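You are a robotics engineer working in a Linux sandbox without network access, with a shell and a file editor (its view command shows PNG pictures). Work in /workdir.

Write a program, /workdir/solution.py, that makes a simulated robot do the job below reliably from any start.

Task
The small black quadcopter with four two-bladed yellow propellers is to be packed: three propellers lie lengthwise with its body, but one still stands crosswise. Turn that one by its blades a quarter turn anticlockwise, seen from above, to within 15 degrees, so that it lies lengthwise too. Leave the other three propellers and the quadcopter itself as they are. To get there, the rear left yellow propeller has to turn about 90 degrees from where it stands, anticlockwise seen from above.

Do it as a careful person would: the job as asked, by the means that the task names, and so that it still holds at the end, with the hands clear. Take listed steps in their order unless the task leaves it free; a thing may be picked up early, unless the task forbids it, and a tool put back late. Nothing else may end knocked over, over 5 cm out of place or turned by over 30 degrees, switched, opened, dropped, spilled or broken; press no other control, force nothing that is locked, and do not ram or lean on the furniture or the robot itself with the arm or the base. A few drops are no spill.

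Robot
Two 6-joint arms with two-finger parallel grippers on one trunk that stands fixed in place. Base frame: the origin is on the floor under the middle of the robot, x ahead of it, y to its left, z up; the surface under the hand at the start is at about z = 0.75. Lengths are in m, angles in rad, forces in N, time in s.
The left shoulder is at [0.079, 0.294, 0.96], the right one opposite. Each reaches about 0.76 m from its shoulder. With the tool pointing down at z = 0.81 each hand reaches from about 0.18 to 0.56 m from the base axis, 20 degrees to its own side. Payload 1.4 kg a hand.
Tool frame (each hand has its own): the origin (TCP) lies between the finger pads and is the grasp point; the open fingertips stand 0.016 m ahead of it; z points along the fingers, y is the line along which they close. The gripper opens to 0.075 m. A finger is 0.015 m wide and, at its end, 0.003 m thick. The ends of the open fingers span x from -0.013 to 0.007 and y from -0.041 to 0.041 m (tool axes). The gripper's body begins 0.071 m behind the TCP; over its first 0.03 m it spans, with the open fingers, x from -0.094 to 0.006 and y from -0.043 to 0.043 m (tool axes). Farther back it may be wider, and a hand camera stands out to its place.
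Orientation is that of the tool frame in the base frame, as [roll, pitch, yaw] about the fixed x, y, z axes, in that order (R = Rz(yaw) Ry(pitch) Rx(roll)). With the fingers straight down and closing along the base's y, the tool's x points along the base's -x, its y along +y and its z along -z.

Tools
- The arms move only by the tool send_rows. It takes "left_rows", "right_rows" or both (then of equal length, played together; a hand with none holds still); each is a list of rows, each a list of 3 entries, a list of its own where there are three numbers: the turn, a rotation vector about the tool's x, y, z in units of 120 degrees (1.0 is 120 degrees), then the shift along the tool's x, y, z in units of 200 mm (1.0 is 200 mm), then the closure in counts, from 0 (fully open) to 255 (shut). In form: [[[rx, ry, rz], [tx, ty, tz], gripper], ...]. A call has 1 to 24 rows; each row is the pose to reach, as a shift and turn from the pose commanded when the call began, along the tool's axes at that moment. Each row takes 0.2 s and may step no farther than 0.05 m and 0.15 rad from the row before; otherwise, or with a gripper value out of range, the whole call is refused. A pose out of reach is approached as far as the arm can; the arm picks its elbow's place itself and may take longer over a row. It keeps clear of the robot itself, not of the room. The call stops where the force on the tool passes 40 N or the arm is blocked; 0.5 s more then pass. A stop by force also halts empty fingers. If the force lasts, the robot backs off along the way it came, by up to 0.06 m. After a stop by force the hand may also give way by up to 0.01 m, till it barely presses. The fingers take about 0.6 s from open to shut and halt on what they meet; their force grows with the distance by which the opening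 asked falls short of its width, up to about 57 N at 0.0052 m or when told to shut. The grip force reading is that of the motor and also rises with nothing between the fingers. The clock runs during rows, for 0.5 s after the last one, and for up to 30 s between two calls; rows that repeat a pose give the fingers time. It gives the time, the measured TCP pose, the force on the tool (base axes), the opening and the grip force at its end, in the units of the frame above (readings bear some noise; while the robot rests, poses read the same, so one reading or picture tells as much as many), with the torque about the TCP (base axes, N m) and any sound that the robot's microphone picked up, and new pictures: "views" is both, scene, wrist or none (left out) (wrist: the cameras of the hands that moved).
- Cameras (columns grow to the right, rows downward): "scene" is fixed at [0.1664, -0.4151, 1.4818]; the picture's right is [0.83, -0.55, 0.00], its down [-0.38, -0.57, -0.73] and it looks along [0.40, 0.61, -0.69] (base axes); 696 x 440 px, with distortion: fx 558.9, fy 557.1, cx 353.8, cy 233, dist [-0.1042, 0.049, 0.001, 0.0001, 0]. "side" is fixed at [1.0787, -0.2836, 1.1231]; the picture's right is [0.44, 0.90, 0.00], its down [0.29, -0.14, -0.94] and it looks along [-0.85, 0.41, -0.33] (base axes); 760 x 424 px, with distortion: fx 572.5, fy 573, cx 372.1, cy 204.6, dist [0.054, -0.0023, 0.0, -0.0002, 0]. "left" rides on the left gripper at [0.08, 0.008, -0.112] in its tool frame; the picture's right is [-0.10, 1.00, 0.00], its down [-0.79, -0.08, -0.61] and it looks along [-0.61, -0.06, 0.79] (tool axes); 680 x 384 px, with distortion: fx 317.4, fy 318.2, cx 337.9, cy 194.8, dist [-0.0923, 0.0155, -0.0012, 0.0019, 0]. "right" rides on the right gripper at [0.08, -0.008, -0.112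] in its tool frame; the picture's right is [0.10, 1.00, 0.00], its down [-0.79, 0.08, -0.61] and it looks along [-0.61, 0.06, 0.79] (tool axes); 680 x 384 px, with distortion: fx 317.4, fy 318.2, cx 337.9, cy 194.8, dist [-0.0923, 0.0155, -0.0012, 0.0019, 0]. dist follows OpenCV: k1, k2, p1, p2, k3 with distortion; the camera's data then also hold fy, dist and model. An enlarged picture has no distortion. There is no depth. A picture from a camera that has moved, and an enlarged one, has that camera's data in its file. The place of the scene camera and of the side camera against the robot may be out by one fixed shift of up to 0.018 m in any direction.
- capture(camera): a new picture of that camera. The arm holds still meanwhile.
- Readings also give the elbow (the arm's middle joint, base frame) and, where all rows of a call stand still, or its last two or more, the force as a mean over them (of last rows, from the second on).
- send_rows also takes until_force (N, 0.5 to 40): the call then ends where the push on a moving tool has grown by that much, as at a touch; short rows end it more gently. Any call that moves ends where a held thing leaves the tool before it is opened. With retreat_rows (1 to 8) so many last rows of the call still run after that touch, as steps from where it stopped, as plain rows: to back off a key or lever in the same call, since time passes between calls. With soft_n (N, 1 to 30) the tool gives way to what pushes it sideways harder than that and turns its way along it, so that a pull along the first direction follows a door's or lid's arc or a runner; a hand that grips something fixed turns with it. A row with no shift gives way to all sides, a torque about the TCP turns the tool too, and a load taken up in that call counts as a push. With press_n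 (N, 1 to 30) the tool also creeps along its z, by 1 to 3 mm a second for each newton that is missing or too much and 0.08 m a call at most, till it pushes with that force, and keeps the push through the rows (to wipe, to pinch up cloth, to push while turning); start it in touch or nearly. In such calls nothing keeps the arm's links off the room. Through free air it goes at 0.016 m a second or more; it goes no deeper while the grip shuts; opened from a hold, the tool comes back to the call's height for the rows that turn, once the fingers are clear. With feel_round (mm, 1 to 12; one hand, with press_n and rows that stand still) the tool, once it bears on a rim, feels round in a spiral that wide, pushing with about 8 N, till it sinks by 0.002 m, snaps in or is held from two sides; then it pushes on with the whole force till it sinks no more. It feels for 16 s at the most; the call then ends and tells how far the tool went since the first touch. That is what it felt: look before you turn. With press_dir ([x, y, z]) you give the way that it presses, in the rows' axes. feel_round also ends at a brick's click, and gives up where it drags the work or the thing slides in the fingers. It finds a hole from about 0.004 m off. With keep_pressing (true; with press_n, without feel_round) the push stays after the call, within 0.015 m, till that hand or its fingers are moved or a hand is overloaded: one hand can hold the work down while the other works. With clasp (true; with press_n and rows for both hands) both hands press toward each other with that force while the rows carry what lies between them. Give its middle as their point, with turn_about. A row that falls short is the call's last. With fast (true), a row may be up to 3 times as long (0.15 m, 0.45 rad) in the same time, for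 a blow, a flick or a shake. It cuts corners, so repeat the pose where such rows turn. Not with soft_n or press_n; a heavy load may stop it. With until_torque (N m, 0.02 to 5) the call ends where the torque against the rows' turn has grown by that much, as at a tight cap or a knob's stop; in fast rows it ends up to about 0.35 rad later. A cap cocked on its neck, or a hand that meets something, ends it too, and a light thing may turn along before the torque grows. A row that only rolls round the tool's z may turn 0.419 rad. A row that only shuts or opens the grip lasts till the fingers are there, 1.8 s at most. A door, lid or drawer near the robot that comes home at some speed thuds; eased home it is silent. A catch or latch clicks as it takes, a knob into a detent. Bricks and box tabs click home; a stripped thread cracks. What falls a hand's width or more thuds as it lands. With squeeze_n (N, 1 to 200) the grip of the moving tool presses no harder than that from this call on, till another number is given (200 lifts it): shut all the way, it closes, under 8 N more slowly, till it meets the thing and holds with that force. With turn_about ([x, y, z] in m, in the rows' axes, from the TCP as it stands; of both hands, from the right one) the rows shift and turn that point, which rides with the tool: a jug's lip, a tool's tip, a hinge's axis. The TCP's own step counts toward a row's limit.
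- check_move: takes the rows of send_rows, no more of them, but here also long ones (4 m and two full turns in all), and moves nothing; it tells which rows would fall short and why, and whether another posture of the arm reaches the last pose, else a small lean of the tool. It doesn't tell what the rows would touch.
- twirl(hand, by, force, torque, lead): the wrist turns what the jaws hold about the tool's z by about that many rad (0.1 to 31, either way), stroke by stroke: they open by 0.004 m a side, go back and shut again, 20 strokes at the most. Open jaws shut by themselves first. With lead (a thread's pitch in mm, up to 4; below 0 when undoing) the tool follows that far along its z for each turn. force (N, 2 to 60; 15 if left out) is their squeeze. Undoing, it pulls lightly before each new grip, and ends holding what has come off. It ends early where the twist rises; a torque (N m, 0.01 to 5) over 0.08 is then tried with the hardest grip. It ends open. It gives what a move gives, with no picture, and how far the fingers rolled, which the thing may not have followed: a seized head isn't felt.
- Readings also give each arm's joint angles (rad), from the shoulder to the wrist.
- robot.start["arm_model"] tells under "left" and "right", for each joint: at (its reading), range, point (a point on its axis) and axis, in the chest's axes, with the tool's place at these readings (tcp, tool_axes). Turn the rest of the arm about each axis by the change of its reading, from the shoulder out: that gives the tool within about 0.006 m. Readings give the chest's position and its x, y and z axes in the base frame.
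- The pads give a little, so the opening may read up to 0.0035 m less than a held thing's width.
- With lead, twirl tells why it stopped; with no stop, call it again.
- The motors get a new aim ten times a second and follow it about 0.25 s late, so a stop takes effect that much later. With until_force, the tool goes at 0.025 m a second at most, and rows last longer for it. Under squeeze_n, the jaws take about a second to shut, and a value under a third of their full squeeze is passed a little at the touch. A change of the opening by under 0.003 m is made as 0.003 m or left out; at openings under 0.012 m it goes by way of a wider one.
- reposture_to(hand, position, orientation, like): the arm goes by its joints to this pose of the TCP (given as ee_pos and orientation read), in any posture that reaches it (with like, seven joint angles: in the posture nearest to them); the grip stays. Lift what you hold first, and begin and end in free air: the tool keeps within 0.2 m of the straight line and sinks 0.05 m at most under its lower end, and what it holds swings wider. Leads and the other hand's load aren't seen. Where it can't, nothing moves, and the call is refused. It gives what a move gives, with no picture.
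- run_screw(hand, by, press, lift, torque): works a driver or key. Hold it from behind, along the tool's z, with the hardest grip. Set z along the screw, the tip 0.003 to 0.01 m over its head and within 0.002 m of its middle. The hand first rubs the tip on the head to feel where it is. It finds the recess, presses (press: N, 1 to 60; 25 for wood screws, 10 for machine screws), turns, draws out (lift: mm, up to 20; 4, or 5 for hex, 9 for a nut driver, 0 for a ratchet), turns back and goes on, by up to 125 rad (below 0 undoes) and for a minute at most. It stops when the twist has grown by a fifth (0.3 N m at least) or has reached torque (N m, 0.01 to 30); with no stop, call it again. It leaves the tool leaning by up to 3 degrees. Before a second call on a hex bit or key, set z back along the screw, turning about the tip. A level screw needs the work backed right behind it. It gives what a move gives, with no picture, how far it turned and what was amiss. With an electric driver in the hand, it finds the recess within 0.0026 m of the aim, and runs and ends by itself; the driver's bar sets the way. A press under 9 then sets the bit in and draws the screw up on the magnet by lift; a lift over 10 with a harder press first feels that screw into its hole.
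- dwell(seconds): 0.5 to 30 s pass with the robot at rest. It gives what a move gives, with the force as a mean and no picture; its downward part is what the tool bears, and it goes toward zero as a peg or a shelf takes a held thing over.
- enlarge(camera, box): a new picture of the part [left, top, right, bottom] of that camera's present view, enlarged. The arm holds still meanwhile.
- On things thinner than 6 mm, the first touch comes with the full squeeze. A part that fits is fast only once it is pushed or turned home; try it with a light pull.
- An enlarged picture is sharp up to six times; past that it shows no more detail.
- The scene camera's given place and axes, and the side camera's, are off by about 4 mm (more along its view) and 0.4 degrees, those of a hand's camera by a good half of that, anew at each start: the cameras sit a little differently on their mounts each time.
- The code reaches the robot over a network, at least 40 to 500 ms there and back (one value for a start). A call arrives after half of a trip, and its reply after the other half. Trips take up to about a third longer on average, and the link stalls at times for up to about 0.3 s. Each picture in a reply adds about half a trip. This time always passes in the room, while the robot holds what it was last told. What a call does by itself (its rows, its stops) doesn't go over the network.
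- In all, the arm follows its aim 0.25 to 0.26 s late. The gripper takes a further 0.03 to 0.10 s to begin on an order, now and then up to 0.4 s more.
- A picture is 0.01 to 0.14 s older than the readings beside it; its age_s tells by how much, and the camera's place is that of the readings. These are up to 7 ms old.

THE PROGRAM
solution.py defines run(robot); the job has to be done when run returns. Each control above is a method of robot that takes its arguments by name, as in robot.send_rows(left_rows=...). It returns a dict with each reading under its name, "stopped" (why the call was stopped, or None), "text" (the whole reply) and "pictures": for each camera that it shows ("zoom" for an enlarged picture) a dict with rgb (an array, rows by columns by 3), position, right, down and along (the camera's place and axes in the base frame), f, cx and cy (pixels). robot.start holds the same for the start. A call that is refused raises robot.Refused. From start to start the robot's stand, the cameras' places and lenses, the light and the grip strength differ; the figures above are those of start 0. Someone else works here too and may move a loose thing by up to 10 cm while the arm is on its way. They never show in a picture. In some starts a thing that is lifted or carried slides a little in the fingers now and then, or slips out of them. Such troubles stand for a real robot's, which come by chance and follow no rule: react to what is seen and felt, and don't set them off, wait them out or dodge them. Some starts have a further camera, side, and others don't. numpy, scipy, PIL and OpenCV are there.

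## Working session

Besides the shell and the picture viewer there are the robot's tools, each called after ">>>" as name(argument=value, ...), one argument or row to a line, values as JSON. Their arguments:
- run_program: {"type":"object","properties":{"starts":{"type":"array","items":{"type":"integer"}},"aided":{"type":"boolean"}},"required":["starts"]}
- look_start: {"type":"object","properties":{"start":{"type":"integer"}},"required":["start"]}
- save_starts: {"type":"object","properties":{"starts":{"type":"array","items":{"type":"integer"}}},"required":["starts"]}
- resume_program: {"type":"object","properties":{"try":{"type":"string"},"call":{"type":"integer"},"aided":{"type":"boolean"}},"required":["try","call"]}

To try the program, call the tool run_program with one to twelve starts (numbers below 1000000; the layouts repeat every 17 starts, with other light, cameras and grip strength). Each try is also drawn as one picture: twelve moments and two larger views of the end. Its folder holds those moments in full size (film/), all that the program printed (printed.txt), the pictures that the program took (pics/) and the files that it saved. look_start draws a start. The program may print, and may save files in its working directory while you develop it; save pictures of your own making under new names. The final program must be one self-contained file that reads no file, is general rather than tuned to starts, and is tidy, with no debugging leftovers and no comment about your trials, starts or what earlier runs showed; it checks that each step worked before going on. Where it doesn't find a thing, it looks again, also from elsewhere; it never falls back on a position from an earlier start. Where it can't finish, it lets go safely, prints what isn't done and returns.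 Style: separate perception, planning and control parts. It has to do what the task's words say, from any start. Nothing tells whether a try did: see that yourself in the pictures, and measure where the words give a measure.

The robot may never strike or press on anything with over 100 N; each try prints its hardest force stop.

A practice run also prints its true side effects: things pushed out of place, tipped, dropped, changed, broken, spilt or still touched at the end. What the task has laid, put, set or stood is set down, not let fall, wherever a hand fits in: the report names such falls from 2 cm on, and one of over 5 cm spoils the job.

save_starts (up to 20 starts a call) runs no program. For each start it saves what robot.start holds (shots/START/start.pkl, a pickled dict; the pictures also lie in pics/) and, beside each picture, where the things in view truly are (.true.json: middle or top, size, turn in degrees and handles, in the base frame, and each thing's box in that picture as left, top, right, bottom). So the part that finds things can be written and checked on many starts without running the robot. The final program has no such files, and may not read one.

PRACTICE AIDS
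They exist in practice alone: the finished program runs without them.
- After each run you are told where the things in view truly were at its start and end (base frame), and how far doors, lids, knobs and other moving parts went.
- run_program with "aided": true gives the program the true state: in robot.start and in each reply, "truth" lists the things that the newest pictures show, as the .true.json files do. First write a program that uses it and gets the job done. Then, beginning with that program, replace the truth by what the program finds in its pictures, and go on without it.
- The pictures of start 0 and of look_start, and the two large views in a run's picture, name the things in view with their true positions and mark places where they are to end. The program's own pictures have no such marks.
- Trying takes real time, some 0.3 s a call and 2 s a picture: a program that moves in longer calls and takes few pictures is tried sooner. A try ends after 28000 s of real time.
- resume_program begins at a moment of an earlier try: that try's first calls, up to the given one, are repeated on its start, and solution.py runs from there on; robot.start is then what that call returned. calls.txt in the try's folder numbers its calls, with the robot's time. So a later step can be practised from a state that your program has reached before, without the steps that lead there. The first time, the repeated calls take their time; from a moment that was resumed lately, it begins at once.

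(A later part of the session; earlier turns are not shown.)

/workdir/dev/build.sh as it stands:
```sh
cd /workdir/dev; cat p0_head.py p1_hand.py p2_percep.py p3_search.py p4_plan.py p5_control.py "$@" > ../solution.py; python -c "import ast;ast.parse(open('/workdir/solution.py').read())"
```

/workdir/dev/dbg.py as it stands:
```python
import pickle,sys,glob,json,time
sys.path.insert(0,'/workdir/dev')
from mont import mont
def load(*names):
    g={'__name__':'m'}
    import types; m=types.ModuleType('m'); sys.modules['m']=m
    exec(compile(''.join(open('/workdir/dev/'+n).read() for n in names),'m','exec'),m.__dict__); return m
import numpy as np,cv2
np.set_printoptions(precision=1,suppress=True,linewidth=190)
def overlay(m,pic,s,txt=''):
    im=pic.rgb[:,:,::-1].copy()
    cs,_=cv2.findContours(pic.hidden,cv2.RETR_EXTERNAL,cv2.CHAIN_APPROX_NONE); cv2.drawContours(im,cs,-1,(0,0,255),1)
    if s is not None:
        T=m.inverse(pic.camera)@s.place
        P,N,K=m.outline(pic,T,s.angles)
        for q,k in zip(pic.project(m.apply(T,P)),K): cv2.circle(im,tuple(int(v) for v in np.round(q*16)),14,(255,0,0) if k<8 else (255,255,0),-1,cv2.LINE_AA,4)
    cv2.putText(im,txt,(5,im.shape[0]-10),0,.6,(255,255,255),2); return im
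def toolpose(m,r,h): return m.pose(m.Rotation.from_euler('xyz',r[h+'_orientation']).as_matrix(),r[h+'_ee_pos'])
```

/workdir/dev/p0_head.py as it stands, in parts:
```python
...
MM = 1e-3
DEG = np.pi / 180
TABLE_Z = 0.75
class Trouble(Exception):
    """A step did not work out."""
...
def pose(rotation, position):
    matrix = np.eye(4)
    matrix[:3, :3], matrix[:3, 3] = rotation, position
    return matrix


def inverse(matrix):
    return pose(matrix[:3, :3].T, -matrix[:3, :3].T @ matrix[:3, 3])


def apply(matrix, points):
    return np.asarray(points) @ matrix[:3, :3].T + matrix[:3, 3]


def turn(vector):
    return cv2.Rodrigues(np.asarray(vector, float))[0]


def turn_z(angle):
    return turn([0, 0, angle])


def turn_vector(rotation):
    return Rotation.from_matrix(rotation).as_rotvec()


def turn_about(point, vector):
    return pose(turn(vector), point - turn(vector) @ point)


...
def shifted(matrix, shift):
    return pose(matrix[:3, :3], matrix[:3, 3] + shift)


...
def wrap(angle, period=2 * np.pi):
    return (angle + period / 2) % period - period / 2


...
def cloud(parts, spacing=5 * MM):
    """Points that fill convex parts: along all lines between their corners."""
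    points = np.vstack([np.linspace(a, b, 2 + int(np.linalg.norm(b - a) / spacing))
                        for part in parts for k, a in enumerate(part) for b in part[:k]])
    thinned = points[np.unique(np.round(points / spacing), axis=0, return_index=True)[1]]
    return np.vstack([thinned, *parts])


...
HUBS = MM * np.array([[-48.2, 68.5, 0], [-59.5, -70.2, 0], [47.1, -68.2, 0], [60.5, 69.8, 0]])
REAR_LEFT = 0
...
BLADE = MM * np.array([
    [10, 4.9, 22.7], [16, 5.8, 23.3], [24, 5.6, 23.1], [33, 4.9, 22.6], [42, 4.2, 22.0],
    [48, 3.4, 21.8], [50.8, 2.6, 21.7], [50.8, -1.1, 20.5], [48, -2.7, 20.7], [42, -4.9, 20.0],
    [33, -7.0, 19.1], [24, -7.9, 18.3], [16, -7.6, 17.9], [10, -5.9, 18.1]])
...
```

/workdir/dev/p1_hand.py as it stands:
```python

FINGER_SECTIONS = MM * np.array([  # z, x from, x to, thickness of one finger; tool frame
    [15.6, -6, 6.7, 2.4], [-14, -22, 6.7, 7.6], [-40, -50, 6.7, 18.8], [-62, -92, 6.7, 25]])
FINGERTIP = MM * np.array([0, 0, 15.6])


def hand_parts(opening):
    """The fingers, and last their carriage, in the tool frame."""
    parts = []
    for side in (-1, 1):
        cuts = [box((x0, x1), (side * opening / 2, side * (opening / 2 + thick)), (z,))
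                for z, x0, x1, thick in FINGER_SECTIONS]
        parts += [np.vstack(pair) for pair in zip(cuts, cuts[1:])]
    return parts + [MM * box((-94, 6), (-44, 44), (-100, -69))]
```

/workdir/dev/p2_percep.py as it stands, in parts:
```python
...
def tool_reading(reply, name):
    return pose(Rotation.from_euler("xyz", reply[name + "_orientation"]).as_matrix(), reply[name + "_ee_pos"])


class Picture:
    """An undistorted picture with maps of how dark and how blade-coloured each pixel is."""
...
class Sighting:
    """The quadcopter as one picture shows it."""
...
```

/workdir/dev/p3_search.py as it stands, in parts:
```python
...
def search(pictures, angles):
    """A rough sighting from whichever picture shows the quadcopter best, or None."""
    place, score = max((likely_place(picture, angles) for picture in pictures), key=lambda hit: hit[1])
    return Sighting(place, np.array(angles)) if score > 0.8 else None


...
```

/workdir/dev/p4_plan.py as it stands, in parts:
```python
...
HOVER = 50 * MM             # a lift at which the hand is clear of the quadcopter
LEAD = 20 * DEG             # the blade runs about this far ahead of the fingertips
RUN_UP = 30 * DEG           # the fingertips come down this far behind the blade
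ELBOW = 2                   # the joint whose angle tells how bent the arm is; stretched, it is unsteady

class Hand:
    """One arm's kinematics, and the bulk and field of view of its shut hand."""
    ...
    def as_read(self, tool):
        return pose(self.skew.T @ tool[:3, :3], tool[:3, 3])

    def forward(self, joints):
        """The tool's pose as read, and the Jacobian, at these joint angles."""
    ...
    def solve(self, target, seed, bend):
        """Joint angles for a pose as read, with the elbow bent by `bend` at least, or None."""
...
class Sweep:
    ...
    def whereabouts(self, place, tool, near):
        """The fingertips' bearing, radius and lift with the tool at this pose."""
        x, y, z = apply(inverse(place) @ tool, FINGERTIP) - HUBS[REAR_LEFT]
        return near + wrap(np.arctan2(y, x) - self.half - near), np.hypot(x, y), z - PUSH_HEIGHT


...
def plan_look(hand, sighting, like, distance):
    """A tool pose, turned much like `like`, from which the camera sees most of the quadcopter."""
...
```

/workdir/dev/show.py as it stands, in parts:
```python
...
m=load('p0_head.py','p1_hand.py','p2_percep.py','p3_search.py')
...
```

```bash
cd /workdir; cat > dev/p5_control.py <<'EOF'
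# ------------------------------------------------------------------------------------ control

class Arm:
    """Moves one arm with its fingers shut, and makes up for the friction of its joints."""
    SLACK = 1e-3 * np.array([2.5, 12, 7, 6, 2.5, 1])    # how far a moving joint trails its aim
    SHUT = 255

    def __init__(self, robot, name):
        self.robot, self.name, self.hand = robot, name, Hand(robot.start, name)
        self.read(robot.start)
        self.start_afresh()

    @property
    def tool(self):
        return pose(self.hand.skew @ self.reading[:3, :3], self.reading[:3, 3])

    def read(self, reply):
        self.reading = tool_reading(reply, self.name)
        self.joints = np.array(reply[self.name + "_joint angles"])[self.hand.used]

    def start_afresh(self):
        """Take the present pose for the commanded one, as the robot does after a stop."""
        posture = self.hand.solve(self.reading, self.joints, 0.0)
        self.posture = self.joints if posture is None else posture
        self.aim, self.play, self.offset = self.reading, np.zeros(6), np.zeros(3)

    def level(self, sighting):
        """Correct the tool's lean from a sighting, for the quadcopter stands level on the table."""
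        correction = turn_about(self.tool[:3, 3], np.cross(sighting.place[:3, 2], [0, 0, 1]))
        self.hand.skew = correction[:3, :3] @ self.hand.skew
        sighting.place = correction @ sighting.place

    def move(self, *tools, pace=25 * MM):
        """Go through the tool poses, `pace` a row, and learn how far off the tool comes to rest."""
        postures = [self.posture]
        for tool in tools:
            postures.append(self.hand.solve(shifted(self.hand.as_read(tool), self.offset), postures[-1], 0.5))
            if postures[-1] is None:
                raise Trouble("a pose is out of the arm's reach")
        self.follow(postures[1:], pace)
        self.offset = np.clip(self.offset + 0.7 * (tools[-1] - self.tool)[:3, 3], -15 * MM, 15 * MM)

    def follow(self, postures, pace):
        """Go through the postures, aiming each joint that moves beyond its goal by its slack."""
        aims = []
        for posture in postures:
            poses = [self.hand.forward(joints)[0] for joints in np.linspace(self.posture, posture, 11)]
            steps = [inverse(a) @ b for a, b in zip(poses, poses[1:])]
            rows = 10 * max(max(np.linalg.norm(step[:3, 3]) / pace,
                                np.linalg.norm(turn_vector(step[:3, :3])) / 0.09) for step in steps)
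            self.play = np.clip(self.play + 8 * (posture - self.posture), -self.SLACK, self.SLACK)
            aims += list(np.linspace(self.posture, posture, 2 + int(rows))[1:] + self.play)
            self.posture = posture
        aims += [aims[-1]] * 2
        for k in range(0, len(aims), 24):
            self.send([self.hand.forward(aim)[0] for aim in aims[k:k + 24]])

    def send(self, tools):
        steps = [inverse(self.aim) @ tool for tool in tools]
        rows = [[(turn_vector(step[:3, :3]) / (120 * DEG)).tolist(), (step[:3, 3] / 0.2).tolist(), self.SHUT]
                for step in steps]
        reply = self.robot.send_rows(**{self.name + "_rows": rows}, views="none")
        self.read(reply)
        self.aim = tools[-1]
        if reply["stopped"]:
            self.start_afresh()
            raise Trouble(f"the {self.name} arm was stopped: {reply['stopped']}")

    def look(self):
        picture = Picture(self.robot.capture(camera=self.name)["pictures"][self.name], self.reading)
        picture.camera = self.tool @ inverse(self.reading) @ picture.camera
        return picture

    def rise(self):
        """Lift the hand clear of the quadcopter from the shoulder, which works in any posture."""
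        gap = TABLE_Z + 0.11 - self.tool[2, 3]
        if gap > 0:
            posture = self.posture.copy()
            posture[SHOULDER] += gap / self.hand.forward(posture)[1][2, SHOULDER]
            self.follow([posture], 10 * MM)

    def park(self):
        """Wait high up in front of the own shoulder, out of the other arm's way."""
        if np.abs(self.posture - self.hand.rest).max() > 0.1:
            self.rise()
            self.follow([self.hand.rest], 25 * MM)


# ------------------------------------------------------------------------------------ the job

STROKE = 20 * DEG
CLOSE_ENOUGH = 7 * DEG


class Job:
    def __init__(self, robot):
        self.robot = robot
        self.arms = {name: Arm(robot, name) for name in ("left", "right")}
        self.arm = self.arms["left"]
        self.sighting = None

    def take(self, name):
        """Work on with this arm, the other being out of the way."""
        for arm in self.arms.values():
            if arm.name != name:
                arm.park()
        self.arm = self.arms[name]

    def take_nearer(self, spot):
        self.take(min(self.arms, key=lambda name: np.linalg.norm(self.arms[name].hand.points[1] - spot)))

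    def survey(self, angles):
        """Look for the quadcopter anew: with the fixed cameras, then from above the table."""
        for x, y in ((0.6, 0.05), (0.6, -0.2), (0.55, 0.3), (0.4, 0.05), (0.45, -0.4)):
            guess = Sighting(pose(np.eye(3), [x, y, TABLE_Z]), angles)
            self.take_nearer(guess.place[:3, 3])
            self.arm.move(plan_look(self.arm.hand, guess, None, 0.36))
            pictures = [Picture(self.robot.capture(camera=name)["pictures"][name])
                        for name in self.robot.start["pictures"] if name not in self.arms]
            found = search(pictures + [self.arm.look()], angles)
            if found:
                return found
        raise Trouble("the quadcopter is nowhere to be seen")

    def find(self):
        """Find the quadcopter roughly and take the arm that suits its place."""
        angles = np.array([90, 0, 0, 0]) * DEG
        start = self.robot.start
        pictures = [Picture(shot, tool_reading(start, name), start[name + "_opening"])
                    if name in self.arms else Picture(shot) for name, shot in start["pictures"].items()]
        self.sighting = search(pictures, angles) or self.survey(angles)
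        sweep = plan_sweep([arm.hand for arm in self.arms.values()], self.sighting, np.pi, 0.3)
        if sweep:
            self.take(sweep.hand.name)
        else:
            self.take_nearer(self.sighting.place[:3, 3])

    def inspect(self, like):
        """Measure the whole quadcopter from above, with the hand turned much like `like`."""
        for distance in (0.22, 0.22, 0.26, 0.2, 0.3):
            self.arm.move(plan_look(self.arm.hand, self.sighting, like, distance))
            picture = self.arm.look()
            rough = search([picture], self.sighting.angles)
            fine = rough and measure(picture, rough, 4 * DEG, 20 * MM)
            self.sighting = fine or rough or self.survey(self.sighting.angles)
            if fine and sum(seen >= 12 for seen in fine.blade_seen) >= 3:
                self.arm.level(fine)
                return
        raise Trouble("the quadcopter could not be measured")

    def choose_sweep(self, goal, like=None):
        for bend in (0.7, 0.6):
            sweep = plan_sweep([self.arm.hand], self.sighting, goal, bend, like)
            if sweep:
                return sweep
        raise Trouble("the fingertips cannot get behind the blade")

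    def step(self, sweep, bearing, lift, pace, expected=None):
        """Bring the fingertips to a place on their arc and look; returns where they truly are."""
        self.arm.move(sweep.tool(self.sighting.place, bearing, lift), pace=pace)
        guess = Sighting(self.sighting.place, self.sighting.angles.copy())
        if expected is not None:
            guess.angles[REAR_LEFT] = expected
        spreads = (1.5 * DEG, 8 * MM) if lift > 0.04 else (0.5 * DEG, 3 * MM)
        sighting = measure(self.arm.look(), guess, *spreads)
        if sighting is None:
            raise Trouble("the propeller is not where it was expected")
        self.sighting = sighting
        return sweep.whereabouts(sighting.place, self.arm.tool, bearing)

    def push(self, goal):
        """Come down behind the blade, push it round stroke by stroke, and back off."""
        sweep = self.choose_sweep(goal)
        sense = sweep.sense
        self.step(sweep, self.sighting.angles[REAR_LEFT] - sense * RUN_UP, HOVER + 20 * MM, 20 * MM)
        self.arm.level(self.sighting)
        sweep = self.choose_sweep(goal, sweep)
        landing = self.sighting.angles[REAR_LEFT] - sense * RUN_UP
        for lift, pace in ((50, 10), (25, 8), (10, 5), (0, 4)):
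            bearing, _, _ = self.step(sweep, landing, lift * MM, pace * MM)
        for _ in range(12):
            angle = self.sighting.angles[REAR_LEFT]
            rest = sense * (goal - angle)
            if rest < 2.5 * DEG:
                break
            if sense * (angle - bearing) < 0:
                raise Trouble("the blade does not follow the fingertips")
            bearing += sense * min(rest, STROKE)
            expected = sense * max(sense * angle, sense * bearing + LEAD)
            bearing, _, _ = self.step(sweep, bearing, 0, 3 * MM, expected)
        behind = bearing - sense * 14 * DEG
        self.arm.move(*(sweep.tool(self.sighting.place, behind, lift) for lift in (4 * MM, HOVER)), pace=5 * MM)

    def work(self):
        self.find()
        self.inspect(None)
        first = self.sighting.angles.copy()
        quarter = first[REAR_LEFT] + 90 * DEG
        goal = quarter - wrap(quarter, np.pi) / 2
        for _ in range(3):
            try:
                self.push(goal)
            except Trouble as trouble:
                print("Starting over:", trouble)
                self.arm.rise()
            self.inspect(self.arm.tool[:3, :3])
            if abs(self.sighting.angles[REAR_LEFT] - goal) < CLOSE_ENOUGH:
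                return self.sighting.angles - first
        raise Trouble("the propeller did not come to lie lengthwise")


def run(robot):
    job = Job(robot)
    try:
        turned = job.work()
        print(f"Done: the rear left propeller has turned by {turned[REAR_LEFT] / DEG:.0f} degrees.")
    except (Trouble, robot.Refused) as trouble:
        print("The rear left propeller is not known to lie lengthwise:", trouble)
    try:
        job.arm.park()
    except (Trouble, robot.Refused) as trouble:
        print("The hand could not be parked:", trouble)
EOF
python - <<'EOF'
import re
s=open('/workdir/dev/p4_plan.py').read()
s=s.replace("ELBOW = 2                   # the joint whose angle tells how bent the arm is; stretched, it is unsteady","SHOULDER, ELBOW = 1, 2      # joint numbers; with its elbow stretched the arm is unsteady")
open('/workdir/dev/p4_plan.py','w').write(s)
EOF
cat > dev/p9_debug.py <<'EOF'


import pickle
np.set_printoptions(precision=1,suppress=True,linewidth=200)
LOG=[]
_measure=measure
def measure(picture,guess,*a):
    g=Sighting(guess.place.copy(),guess.angles.copy()); s=_measure(picture,guess,*a)
    LOG.append(dict(rgb=picture.rgb,camera=picture.camera,f=picture.focal,c=picture.centre,hidden=np.packbits(picture.hidden),guess=(g.place,g.angles),args=a,fit=None if s is None else dict(s.__dict__,angles=s.angles.copy())))
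    if s is None: P('M none'); return s
    d=inverse(g.place)@s.place
    P('M hub',(apply(s.place,HUBS[0])*1000).round(),'d',(apply(d,HUBS[0])-HUBS[0])*1000,'rot',turn_vector(s.place[:3,:3]@turn_z(np.pi/4))/DEG,'ang',(s.angles/DEG).round(),'fm %.2f/%d bm %.2f/%d'%(s.frame_match,s.frame_seen,s.blade_match[0],s.blade_seen[0]))
    return s
DBG=open('debug.txt','w')
def P(*a): print(*a,file=DBG,flush=True)
_step=Job.step
def step(self,sweep,bearing,lift,*a):
    r=_step(self,sweep,bearing,lift,*a); LOG[-1]['tool']=self.arm.tool
    P('  S want %.0f %.0f got %.1f r %.1f z %.1f lead %.1f'%(bearing/DEG,lift/MM,r[0]/DEG,r[1]/MM,r[2]/MM,(self.sighting.angles[0]-r[0])/DEG))
    return r
Job.step=step
_move=Arm.move
CALLS=[]
def move(self,*tools,**k):
    p0=self.posture; _move(self,*tools,**k)
    P('    A err',(self.tool-tools[-1])[:3,3]*1000,'off',self.offset*1000,'dq',((self.posture-p0)*1000).round(),'lag',((self.posture+self.play-self.joints)*1000).round(),'q4 %.2f'%self.joints[2],'F',self.F)
Arm.move=move
_read=Arm.read
def read(self,reply):
    _read(self,reply); self.F=np.array(reply[self.name+'_wrist_force']).round()
    CALLS.append(dict(name=self.name,reading=self.reading,joints=self.joints,aim=getattr(self,'aim',None),posture=getattr(self,'posture',None),play=getattr(self,'play',None),F=self.F,t=reply['time_s']))
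Arm.read=read
_level=Arm.level
def level(self,s):
    _level(self,s); P('  skew',turn_vector(self.hand.skew)/DEG,'hub',(apply(s.place,HUBS[0])*1000).round())
Arm.level=level
_ps=plan_sweep
def plan_sweep(*a,**k):
    sw=_ps(*a,**k)
    if sw is None: P('PLAN none',a[3:4]); return sw
    R=sw.rotation; z=R[:,2]; tilt=np.arccos(-z[2]); hd=np.arctan2(z[1],z[0]); roll=turn_vector((turn_z(hd)@turn([0,np.pi-tilt,0])).T@R)[2]
    P('PLAN',sw.hand.name,np.degrees([hd,tilt,roll,sw.half]),sw.sense,a[3:4]); return sw
_run=run
def run(robot):
    try: _run(robot)
    finally: pickle.dump(LOG,open('log.pkl','wb')); pickle.dump(CALLS,open('calls.pkl','wb'))
EOF
sh dev/build.sh p9_debug.py; cat dev/show.py; ls runs; cat runs/007_start0/calls.txt | head -8
```

```text
exec(open('/workdir/dev/dbg.py').read())
m=load('p0_head.py','p1_hand.py','p2_percep.py','p3_search.py')
def logpic(e):
    C=e['camera']; p=m.Picture(dict(rgb=e['rgb'],f=e['f'],cx=e['c'][0],cy=e['c'][1],right=C[:3,0],down=C[:3,1],along=C[:3,2],position=C[:3,3]))
    p.hidden=np.unpackbits(e['hidden'])[:p.hidden.size].reshape(p.hidden.shape); return p
if __name__=='__main__':
    L=pickle.load(open(sys.argv[1]+'/log.pkl','rb')); ims=[]
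    for k in ([int(a) for a in sys.argv[2:]] or range(len(L))):
        e=L[k]; s=m.Sighting(**e['fit']) if e['fit'] else m.Sighting(*e['guess'])
        ims.append(overlay(m,logpic(e),s,f"{k} {'' if e['fit'] else 'FAILED'} {np.degrees(s.angles[0]):.0f}"))
    mont(ims,'/tmp/m0.png',3 if len(ims)>4 else 2,600 if len(ims)>4 else 900)
002_start0
003_start0
003_start1
003_start12
003_start13
003_start15
003_start2
003_start3
003_start4
003_start6
003_start7
003_start9
004_start0
004_start3
005_start1
006_start1
007_start0
007_start17
007_start20
007_start3
007_start6
007_start9
1 8.3 s send_rows
2 13.5 s send_rows
3 16.0 s send_rows
4 19.0 s send_rows
5 20.9 s send_rows
6 22.1 s dwell
7 22.2 s capture
8 24.2 s send_rows
```

```bash
cd /workdir; sed -i 's/aims += list(np.linspace(self.posture, posture, 2 + int(rows))\[1:\] + self.play)/aims += list(np.linspace(self.posture, posture, 2 + int(rows)) + self.play)/' dev/p5_control.py; sh dev/build.sh p9_debug.py; grep -n "2 + int(rows)" solution.py
```

```text
605:            aims += list(np.linspace(self.posture, posture, 2 + int(rows)) + self.play)
```

>>> run_program(
  starts=[1],
)

```text
start 1: the program ran to its end; ended at 73 s after 42 calls; force stops 0; side effects: none; picture: runs/008_start1/film.png
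truly, at the start (base frame, m): rear left yellow propeller middle [0.623, 0.043, 0.767], turned to 0.0 degrees (shut 0.0, open 360.0); sponge middle [0.219, -0.262, 0.766]; rear right yellow propeller middle [0.516, -0.048, 0.767], turned to 31.0 degrees (shut 0.0, open 360.0); front right yellow propeller middle [0.593, -0.122, 0.767], turned to 357.0 degrees (shut 0.0, open 360.0); front right bare motor middle [0.479, -0.386, 0.771], turned to -0.0 degrees (shut 0.0, open 360.0); small quadcopter middle [0.597, -0.03, 0.78], turned 135.0 degrees; cleaning dish middle [0.113, -0.368, 0.763], turned 135.0 degrees
truly, at the end (base frame, m): rear left yellow propeller middle [0.623, 0.043, 0.767], turned to 86.1 degrees (shut 0.0, open 360.0); front right bare motor middle [0.479, -0.386, 0.771], turned to -0.0 degrees (shut 0.0, open 360.0); sponge middle [0.219, -0.262, 0.766]; front left bare motor middle [0.404, -0.534, 0.771], turned to 0.0 degrees (shut 0.0, open 360.0); bare quadcopter middle [0.515, -0.497, 0.78], turned 153.0 degrees; cleaning dish middle [0.113, -0.368, 0.763], turned 135.0 degrees; second head strap link middle [0.646, -0.319, 0.762], turned to -0.0 degrees (shut -60.0, open 60.0); front right yellow propeller middle [0.593, -0.122, 0.767], turned to 357.0 degrees (shut 0.0, open 360.0); rear right bare motor middle [0.613, -0.454, 0.771], turned to -0.0 degrees (shut 0.0, open 360.0); rear right yellow propeller middle [0.516, -0.048, 0.767], turned to 31.0 degrees (shut 0.0, open 360.0); third head strap link middle [0.658, -0.289, 0.762], turned to -0.0 degrees (shut -60.0, open 60.0); first head strap link middle [0.654, -0.348, 0.762], turned to -0.0 degrees (shut -60.0, open 60.0); spiral cable wrap middle [0.677, -0.325, 0.756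], turned 67.0 degrees; fourth head strap link middle [0.691, -0.286, 0.762], turned to -0.0 degrees (shut -60.0, open 60.0); rear left bare motor middle [0.538, -0.602, 0.771], turned to 0.0 degrees (shut 0.0, open 360.0); small quadcopter middle [0.597, -0.03, 0.78], turned 135.0 degrees
truly, parts that move: rear left yellow propeller turns from 0 (shut) to 360 (open) degrees: 0 at the start, 0 to 86.1 on the way, 86.1 at the end; rear right yellow propeller turns from 0 (shut) to 360 (open) degrees: 31 at the start, 31 to 31 on the way, 31 at the end; front right yellow propeller turns from 0 (shut) to 360 (open) degrees: 357 at the start, 357 to 357 on the way, 357 at the end; front right bare motor turns from 0 (shut) to 360 (open) degrees: -0 at the start, -0 to -0 on the way, -0 at the end; front left bare motor turns from 0 (shut) to 360 (open) degrees: 0 at the start, 0 to 0 on the way, 0 at the end; second head strap link turns from -60 (shut) to 60 (open) degrees: -0 at the start, -0 to -0 on the way, -0 at the end; rear right bare motor turns from 0 (shut) to 360 (open) degrees: -0 at the start, -0 to -0 on the way, -0 at the end; third head strap link turns from -60 (shut) to 60 (open) degrees: -0 at the start, -0 to -0 on the way, -0 at the end
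Starting over: the propeller is not where it was expected
Done: the rear left propeller has turned by 87 degrees.
```

```bash
cd /workdir; cat runs/008_start1/debug.txt; python dev/show.py runs/008_start1
```

```text
PLAN left [ -22.8   30.  -104.     0. ] 1.0 (0.3,)
    A err [0.1 0.4 0.6] off [-0.1 -0.3 -0.4] dq [   19.   613.  -355. -1136.    -7.  1244.] lag [ 4. 13. -8. -2.  2.  7.] q4 1.32 F [-3.  2.  1.]
M hub [612.  41. 737.] d [ -4.8 -14.8  17.4] rot [-1.2  5.   1.2] ang [92. -1. -1.  1.] fm 0.61/182 bm 0.92/24
  skew [ 1.2 -5.   0. ] hub [628.  45. 742.]
PLAN left [ -24.2   34.  -104.     0. ] 1.0 (0.7,)
    A err [ 1.3 -0.2  2.9] off [-1.  -0.2 -2.4] dq [-229.  398. -646.  607. -107.  -14.] lag [-1.  6. 16. -9. -3. -2.] q4 0.65 F [ 5. -2.  2.]
M hub [633.  45. 748.] d [3.7 2.8 6.1] rot [ 0.4 -0.1  2.2] ang [93. -1. -1.  1.] fm 0.71/55 bm 0.94/63
  S want 62 70 got 64.3 r 35.4 z 66.7 lead 29.1
  skew [ 0.8 -4.9  0. ] hub [632.  44. 748.]
PLAN left [ -24.1   36.  -104.     0. ] 1.0 (0.7,)
    A err [-4.2  0.4 -1.8] off [ 1.9 -0.5 -1.2] dq [  -1.  -18.  116. -132.    2.    0.] lag [ -2.  -7.   4. -22.   2.  -1.] q4 0.79 F [-7.  3.  0.]
M hub [632.  44. 747.] d [-0.4  0.2 -0.8] rot [-0.4 -0.1  2.1] ang [93. -1. -1.  0.] fm 0.70/57 bm 0.91/63
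  S want 63 50 got 65.2 r 34.1 z 48.9 lead 28.2
    A err [ 1.8 -1.6  0.7] off [ 0.7  0.6 -1.7] dq [ -2.  51.  -3. -48.  -1.  -2.] lag [-4. 16. -8. -7. -4. -3.] q4 0.78 F [-5.  2.  2.]
M hub [631.  44. 746.] d [-0.5 -0.7 -1.2] rot [-0.4  0.   2.3] ang [93. -1. -1.  0.] fm 0.62/40 bm 0.91/69
  S want 63 25 got 59.9 r 40.0 z 27.0 lead 33.3
    A err [-0.4  1.  -3.2] off [ 1.  -0.1  0.6] dq [ -1.  13.  43. -56.  -0.  -1.] lag [ -2.  19. -10.   5.  -2.  -4.] q4 0.84 F [ 0. -0.  2.]
M hub [631.  45. 746.] d [-1.   0.2 -0.2] rot [-0.6  0.1  2.5] ang [93. -1. -1.  0.] fm 0.65/41 bm 0.94/60
  S want 63 10 got 63.3 r 38.2 z 7.1 lead 30.1
    A err [ 0.1  0.8 -0.6] off [ 0.9 -0.7  1. ] dq [ -0.  13.   8. -20.  -0.  -0.] lag [-2. 13. -1. -3. -2. -4.] q4 0.84 F [-3.  0.  2.]
M hub [631.  45. 745.] d [ 0.1 -0.  -0.2] rot [-0.7  0.1  2.6] ang [93. -1. -1.  0.] fm 0.66/41 bm 0.96/55
  S want 63 0 got 64.4 r 38.4 z -0.4 lead 28.9
    A err [ 0.7 -2.6 -0.6] off [0.4 1.1 1.5] dq [-16. -60. 121. -60.  -8. -14.] lag [ -6. -16.  10.  -7.  -8.  -9.] q4 0.95 F [ 7. -2. -1.]
M hub [631.  45. 746.] d [-0.3  0.2  0.6] rot [-0.9  0.1  2.4] ang [107.  -1.  -1.   0.] fm 0.45/20 bm 0.98/49
  S want 84 0 got 80.5 r 36.7 z -1.2 lead 26.4
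    A err [ 0.8 -0.  -1.2] off [-0.1  1.1  2.3] dq [-12. -55. 108. -52.  -6. -10.] lag [ -6. -20.  15.  -7.  -9. -11.] q4 1.05 F [ 7. -2. -2.]
M none
    A err [-0.7  1.6 -2.2] off [ 0.4 -0.   3.8] dq [ 267. -152.  143. -104.   73.   73.] lag [  4. -18.   7.  -7.   9.   6.] q4 1.21 F [ 5. -3. -1.]
M hub [627.  46. 743.] d [-0.6  1.3 -7.2] rot [-0.3  0.1  1.5] ang [121.  -1.  -1.   1.] fm 0.62/197 bm 0.85/28
  skew [ 1.1 -5.   0. ] hub [627.  47. 743.]
PLAN left [ -24.1   32.  -104.     0. ] 1.0 (0.7,)
    A err [2.3 0.6 6.3] off [-1.2 -0.5 -0.6] dq [-258.  287. -440.  484.  -65.  -71.] lag [-1.  8. 12. -5. -7. -4.] q4 0.75 F [-0.  0.  2.]
M hub [629.  44. 755.] d [ 3.2 -0.8 11.7] rot [1.2 1.3 1.3] ang [122.  -1.  -1.   1.] fm 0.39/16 bm 0.98/46
  S want 91 70 got 97.5 r 41.1 z 64.5 lead 24.6
  skew [-0.  -6.3  0.1] hub [631.  42. 755.]
PLAN left [ -24.3   34.  -104.     0. ] 1.0 (0.7,)
    A err [-1.6  0.6 -3. ] off [-0.1 -0.9  1.5] dq [  8.  22.   8. -37.   8.   0.] lag [  5.   1.  22. -22.   5.  -2.] q4 0.76 F [-2.  1.  1.]
M hub [631.  40. 750.] d [ 1.1 -1.2 -4.9] rot [0.1 1.2 1.9] ang [122.  -1.  -1.  -1.] fm 0.40/20 bm 0.92/46
  S want 92 50 got 97.5 r 37.9 z 52.2 lead 24.3
    A err [-0.3 -0.6  1.9] off [ 0.1 -0.5  0.2] dq [  2.  47.  21. -68.   1.   2.] lag [  4.   9.  17. -18.   6.   1.] q4 0.79 F [0. 0. 2.]
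M hub [630.  42. 748.] d [-1.4  0.6 -2.5] rot [0.  1.3 2.1] ang [122.  -1.  -1.  -2.] fm 0.45/26 bm 0.88/50
  S want 92 25 got 89.7 r 36.7 z 29.4 lead 32.2
    A err [-0.6  0.6  0. ] off [ 0.5 -0.9  0.2] dq [ -3.  19.  38. -57.  -1.  -2.] lag [-0. 15. -1. -4. -0. -3.] q4 0.84 F [-1. -0.  2.]
M hub [631.  44. 747.] d [-1.4  2.2 -0.8] rot [-0.1  1.2  2.1] ang [122.  -1.  -1.  -3.] fm 0.42/27 bm 0.98/47
  S want 92 10 got 91.2 r 35.8 z 10.8 lead 31.3
    A err [-0.8 -1.2  1.3] off [ 1.1 -0.1 -0.7] dq [ -4.  19.   7. -25.  -2.  -4.] lag [ -2.  17.   2. -11.  -2.  -5.] q4 0.84 F [-1. -0.  1.]
M hub [631.  45. 746.] d [-0.4  0.8 -0.8] rot [-0.1  1.1  2.3] ang [123.  -1.  -1.  -4.] fm 0.41/26 bm 1.00/37
  S want 92 0 got 91.1 r 35.6 z 2.0 lead 31.9
    A err [-0.5  0.5 -2.6] off [ 1.5 -0.5  1.1] dq [-10. -66. 140. -73.  -5.  -9.] lag [ -2. -13.   5. -11.  -4.  -3.] q4 0.98 F [13. -4. -4.]
M hub [631.  45. 748.] d [-0.1  0.2  1.9] rot [-0.1  1.   2.4] ang [141.  -1.  -1.  -3.] fm 0.51/26 bm 0.94/45
  S want 111 0 got 112.1 r 38.1 z -4.6 lead 28.9
    A err [-0.4 -0.5 -2.2] off [ 1.8 -0.1  2.7] dq [  2. -73. 131. -58.   1.   2.] lag [  1. -17.   7. -10.   2.   1.] q4 1.11 F [ 5. -2. -2.]
M hub [629.  45. 750.] d [-1.1 -1.6  1.2] rot [-0.2  1.   2.4] ang [160.  -1.  -1.  -2.] fm 0.47/27 bm 0.94/62
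  S want 132 0 got 129.9 r 38.0 z -3.5 lead 29.9
    A err [ 0.4  2.  -0.3] off [ 1.5 -1.5  2.9] dq [ 10. -60. 107. -48.   5.   9.] lag [  5. -14.   4.  -7.   6.   8.] q4 1.22 F [ 7. -2. -1.]
M hub [627.  44. 751.] d [-1.  -1.9  1.1] rot [-0.6  0.8  2.3] ang [172.  -1.  -1.  -1.] fm 0.55/35 bm 0.92/71
  S want 150 0 got 145.6 r 39.9 z -1.2 lead 26.8
    A err [-0.8 -0.9  0.3] off [ 2.  -0.9  2.6] dq [  8. -19.  33. -15.   4.   7.] lag [  6. -14.   4. -10.   8.   8.] q4 1.25 F [ 5. -2. -2.]
M hub [627.  44. 751.] d [-0.2 -0.1  0.4] rot [-0.8  0.2  2.6] ang [180.  -1.  -1.  -1.] fm 0.67/59 bm 0.91/69
  S want 154 0 got 155.4 r 37.3 z 0.2 lead 24.8
    A err [ 1.2 -1.6 -1.4] off [1.2 0.2 3.6] dq [ -11.  -55. -106.  162.   -5.  -10.] lag [ -3. -22.  -1.   3.  -0.  -4.] q4 1.14 F [ 1. -0. -2.]
    A err [-2.4  2.8 -2.5] off [ 2.9 -1.8  5.4] dq [ 260. -116.    5. -185.   59.   75.] lag [  5.  -9. -14.  -5.   7.  10.] q4 1.17 F [ 3. -2. -2.]
M hub [631.  44. 743.] d [-1.7  2.8 -7.4] rot [-0.9 -1.2  1.6] ang [179.  -2.  -0.   1.] fm 0.62/198 bm 0.96/50
  skew [ 0.9 -5.1  0. ] hub [627.  46. 743.]
```

View /tmp/m0.png

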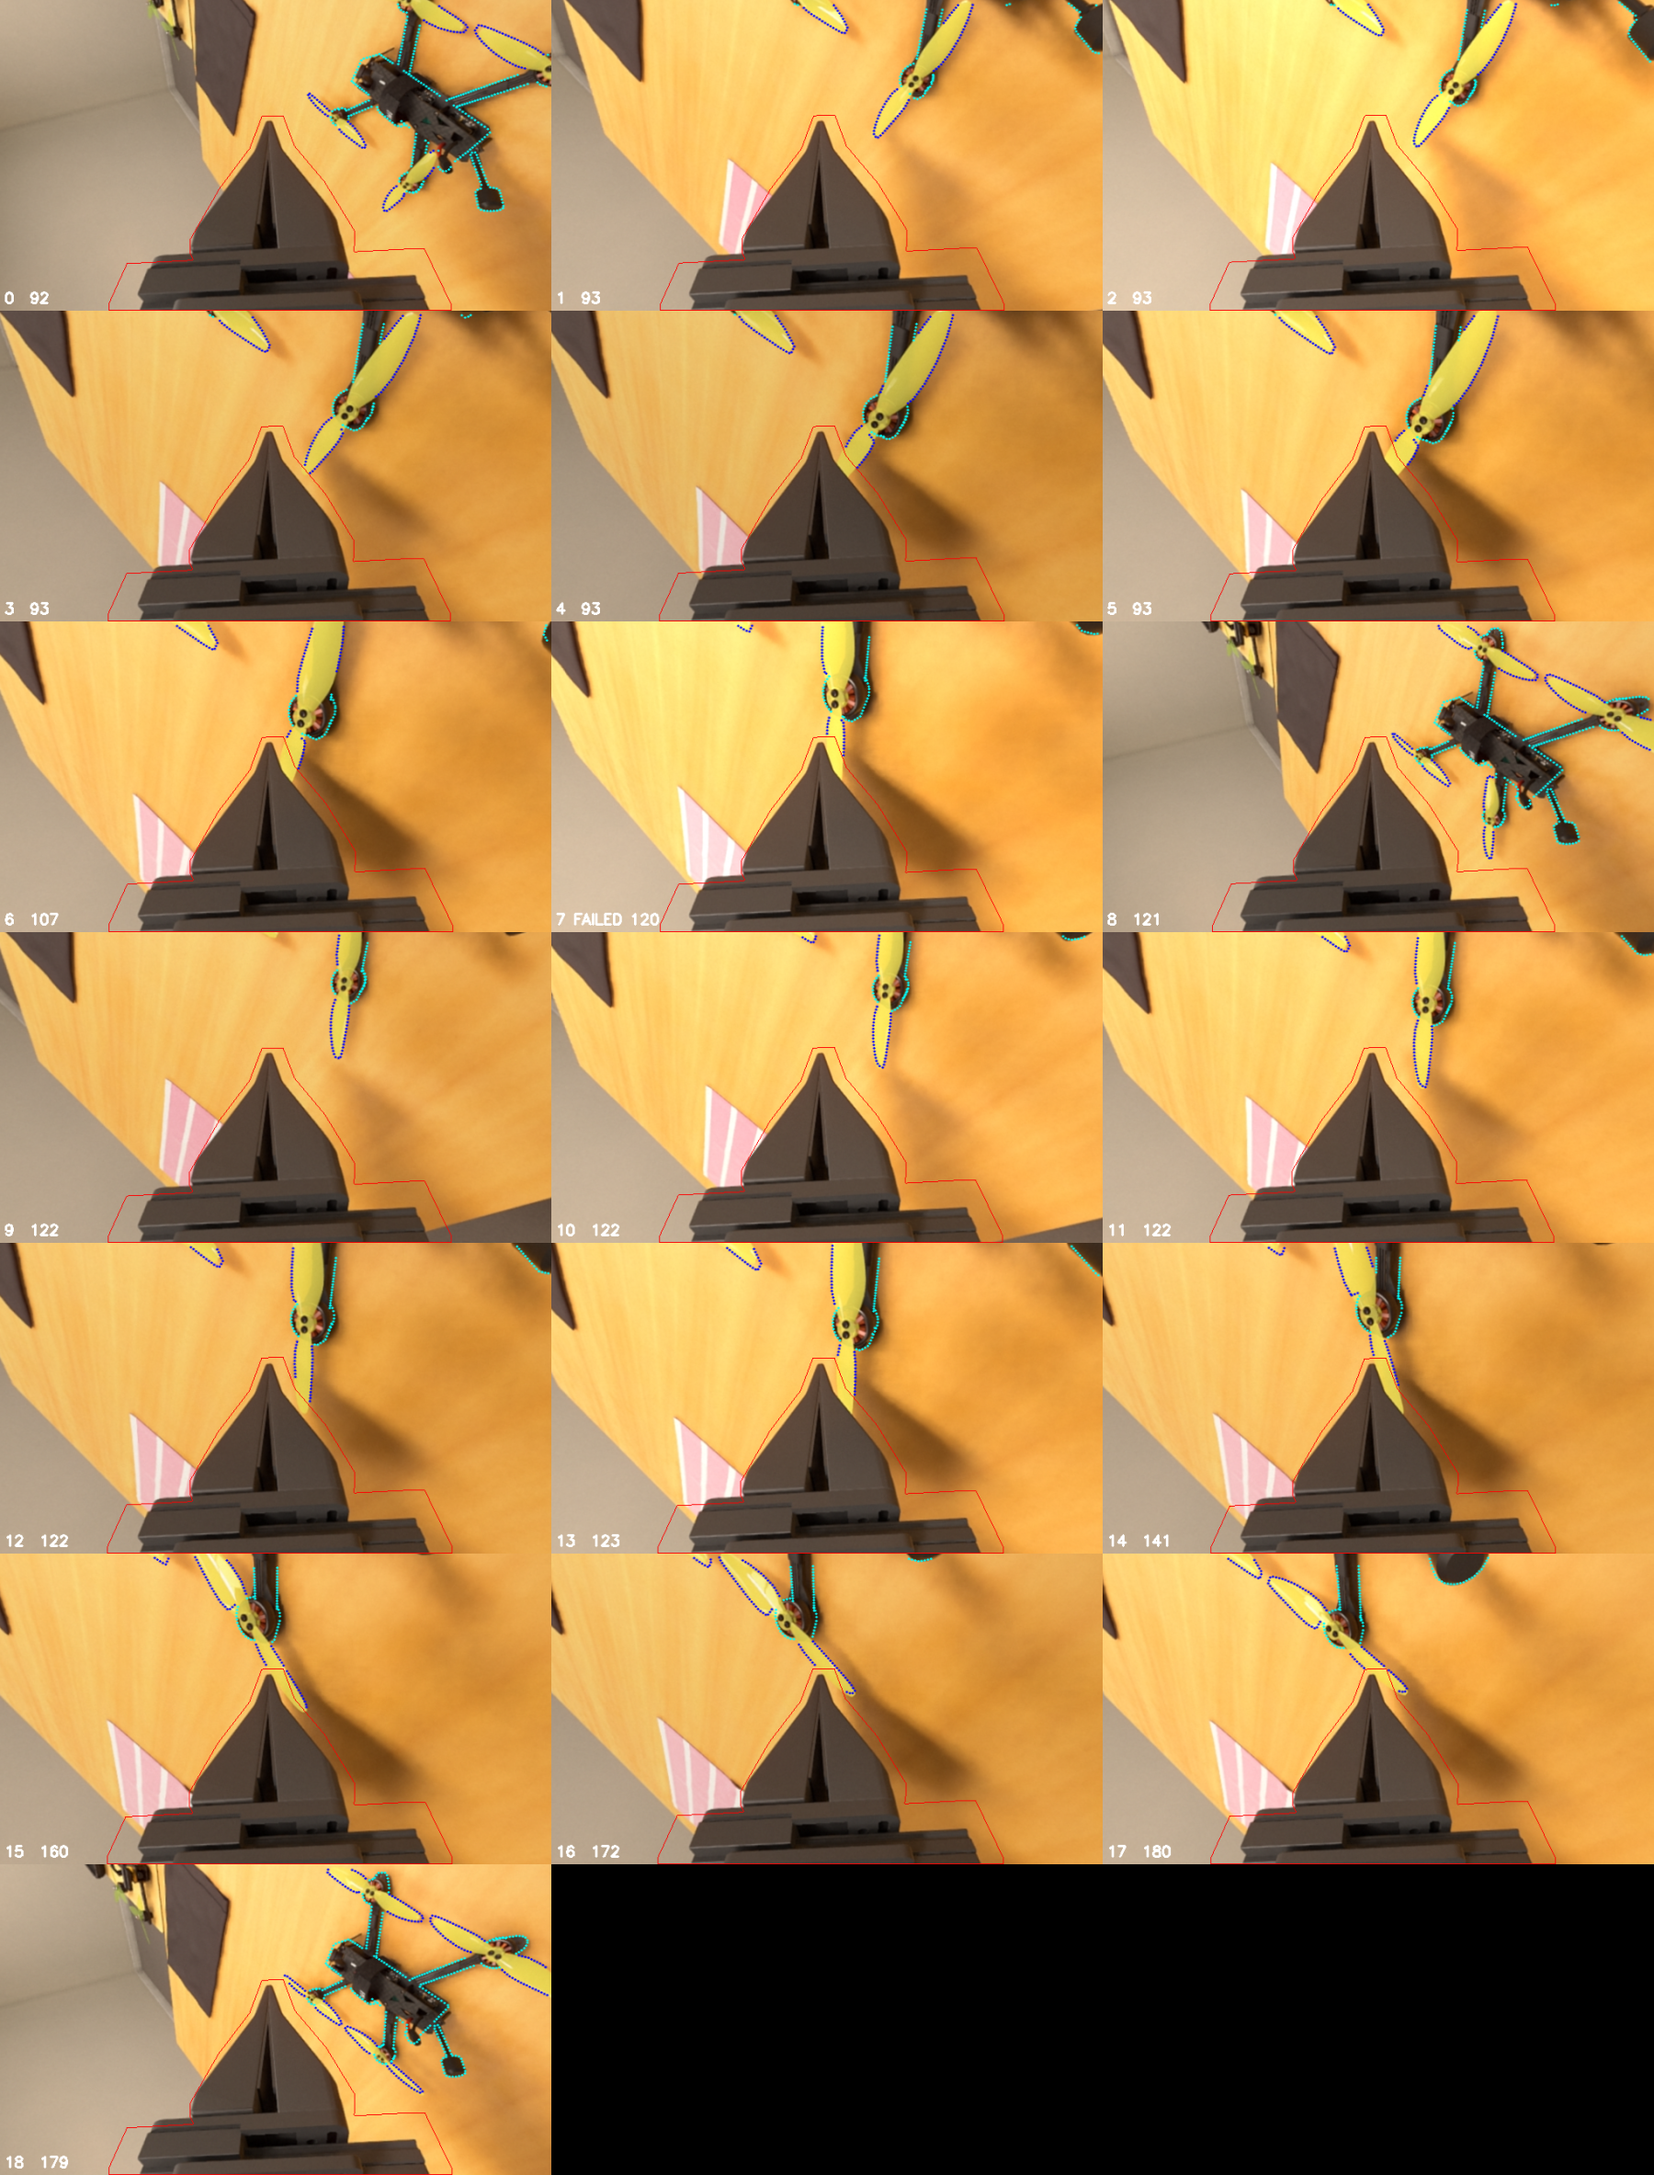

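```bash
cd /workdir; cat dev/dbg.py | head -40; cat > /tmp/t2.py <<'EOF'
import sys; sys.argv=sys.argv
exec(open('/workdir/dev/show.py').read().split("if __name__")[0])
L=pickle.load(open(sys.argv[1]+'/log.pkl','rb'))
MM=1e-3
P=m.cloud(m.hand_parts(0.0)[0:1]+m.hand_parts(0.0)[3:4],1.5*MM); print(len(P))
for k,e in enumerate(L):
    if 'tool' not in e or not e['fit']: continue
    T=m.inverse(e['fit']['place'])@e['tool']
    x,y,z=(m.apply(T,P)-m.HUBS[0]).T; tip=m.apply(T,m.FINGERTIP)-m.HUBS[0]
    r=np.hypot(x,y); near=(abs(z-19.5*MM)<1*MM)&(r<50*MM)
    if near.any():
        b=np.arctan2(tip[1],tip[0]); edge=np.interp(r,m.BLADE[:6:-1,0],-m.BLADE[:6:-1,1])
        print(k,'z %.1f model lead %.1f seen %.1f'%(tip[2]/MM,np.degrees((m.wrap(np.arctan2(y,x)-b)+edge/r)[near].max()),np.degrees(m.wrap(e['fit']['angles'][0]-b))))
EOF
python /tmp/t2.py runs/008_start1
```

```text
import pickle,sys,glob,json,time
sys.path.insert(0,'/workdir/dev')
from mont import mont
def load(*names):
    g={'__name__':'m'}
    import types; m=types.ModuleType('m'); sys.modules['m']=m
    exec(compile(''.join(open('/workdir/dev/'+n).read() for n in names),'m','exec'),m.__dict__); return m
import numpy as np,cv2
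np.set_printoptions(precision=1,suppress=True,linewidth=190)
def overlay(m,pic,s,txt=''):
    im=pic.rgb[:,:,::-1].copy()
    cs,_=cv2.findContours(pic.hidden,cv2.RETR_EXTERNAL,cv2.CHAIN_APPROX_NONE); cv2.drawContours(im,cs,-1,(0,0,255),1)
    if s is not None:
        T=m.inverse(pic.camera)@s.place
        P,N,K=m.outline(pic,T,s.angles)
        for q,k in zip(pic.project(m.apply(T,P)),K): cv2.circle(im,tuple(int(v) for v in np.round(q*16)),14,(255,0,0) if k<8 else (255,255,0),-1,cv2.LINE_AA,4)
    cv2.putText(im,txt,(5,im.shape[0]-10),0,.6,(255,255,255),2); return im
def toolpose(m,r,h): return m.pose(m.Rotation.from_euler('xyz',r[h+'_orientation']).as_matrix(),r[h+'_ee_pos'])
617
4 z 20.6 model lead 19.6 seen 30.1
5 z 13.1 model lead 34.4 seen 28.9
6 z 12.3 model lead 30.8 seen 26.4
13 z 15.5 model lead 24.3 seen 31.9
14 z 8.9 model lead 31.7 seen 28.9
15 z 10.0 model lead 29.5 seen 29.9
16 z 12.3 model lead 23.7 seen 26.8
17 z 13.7 model lead 23.8 seen 24.8
```

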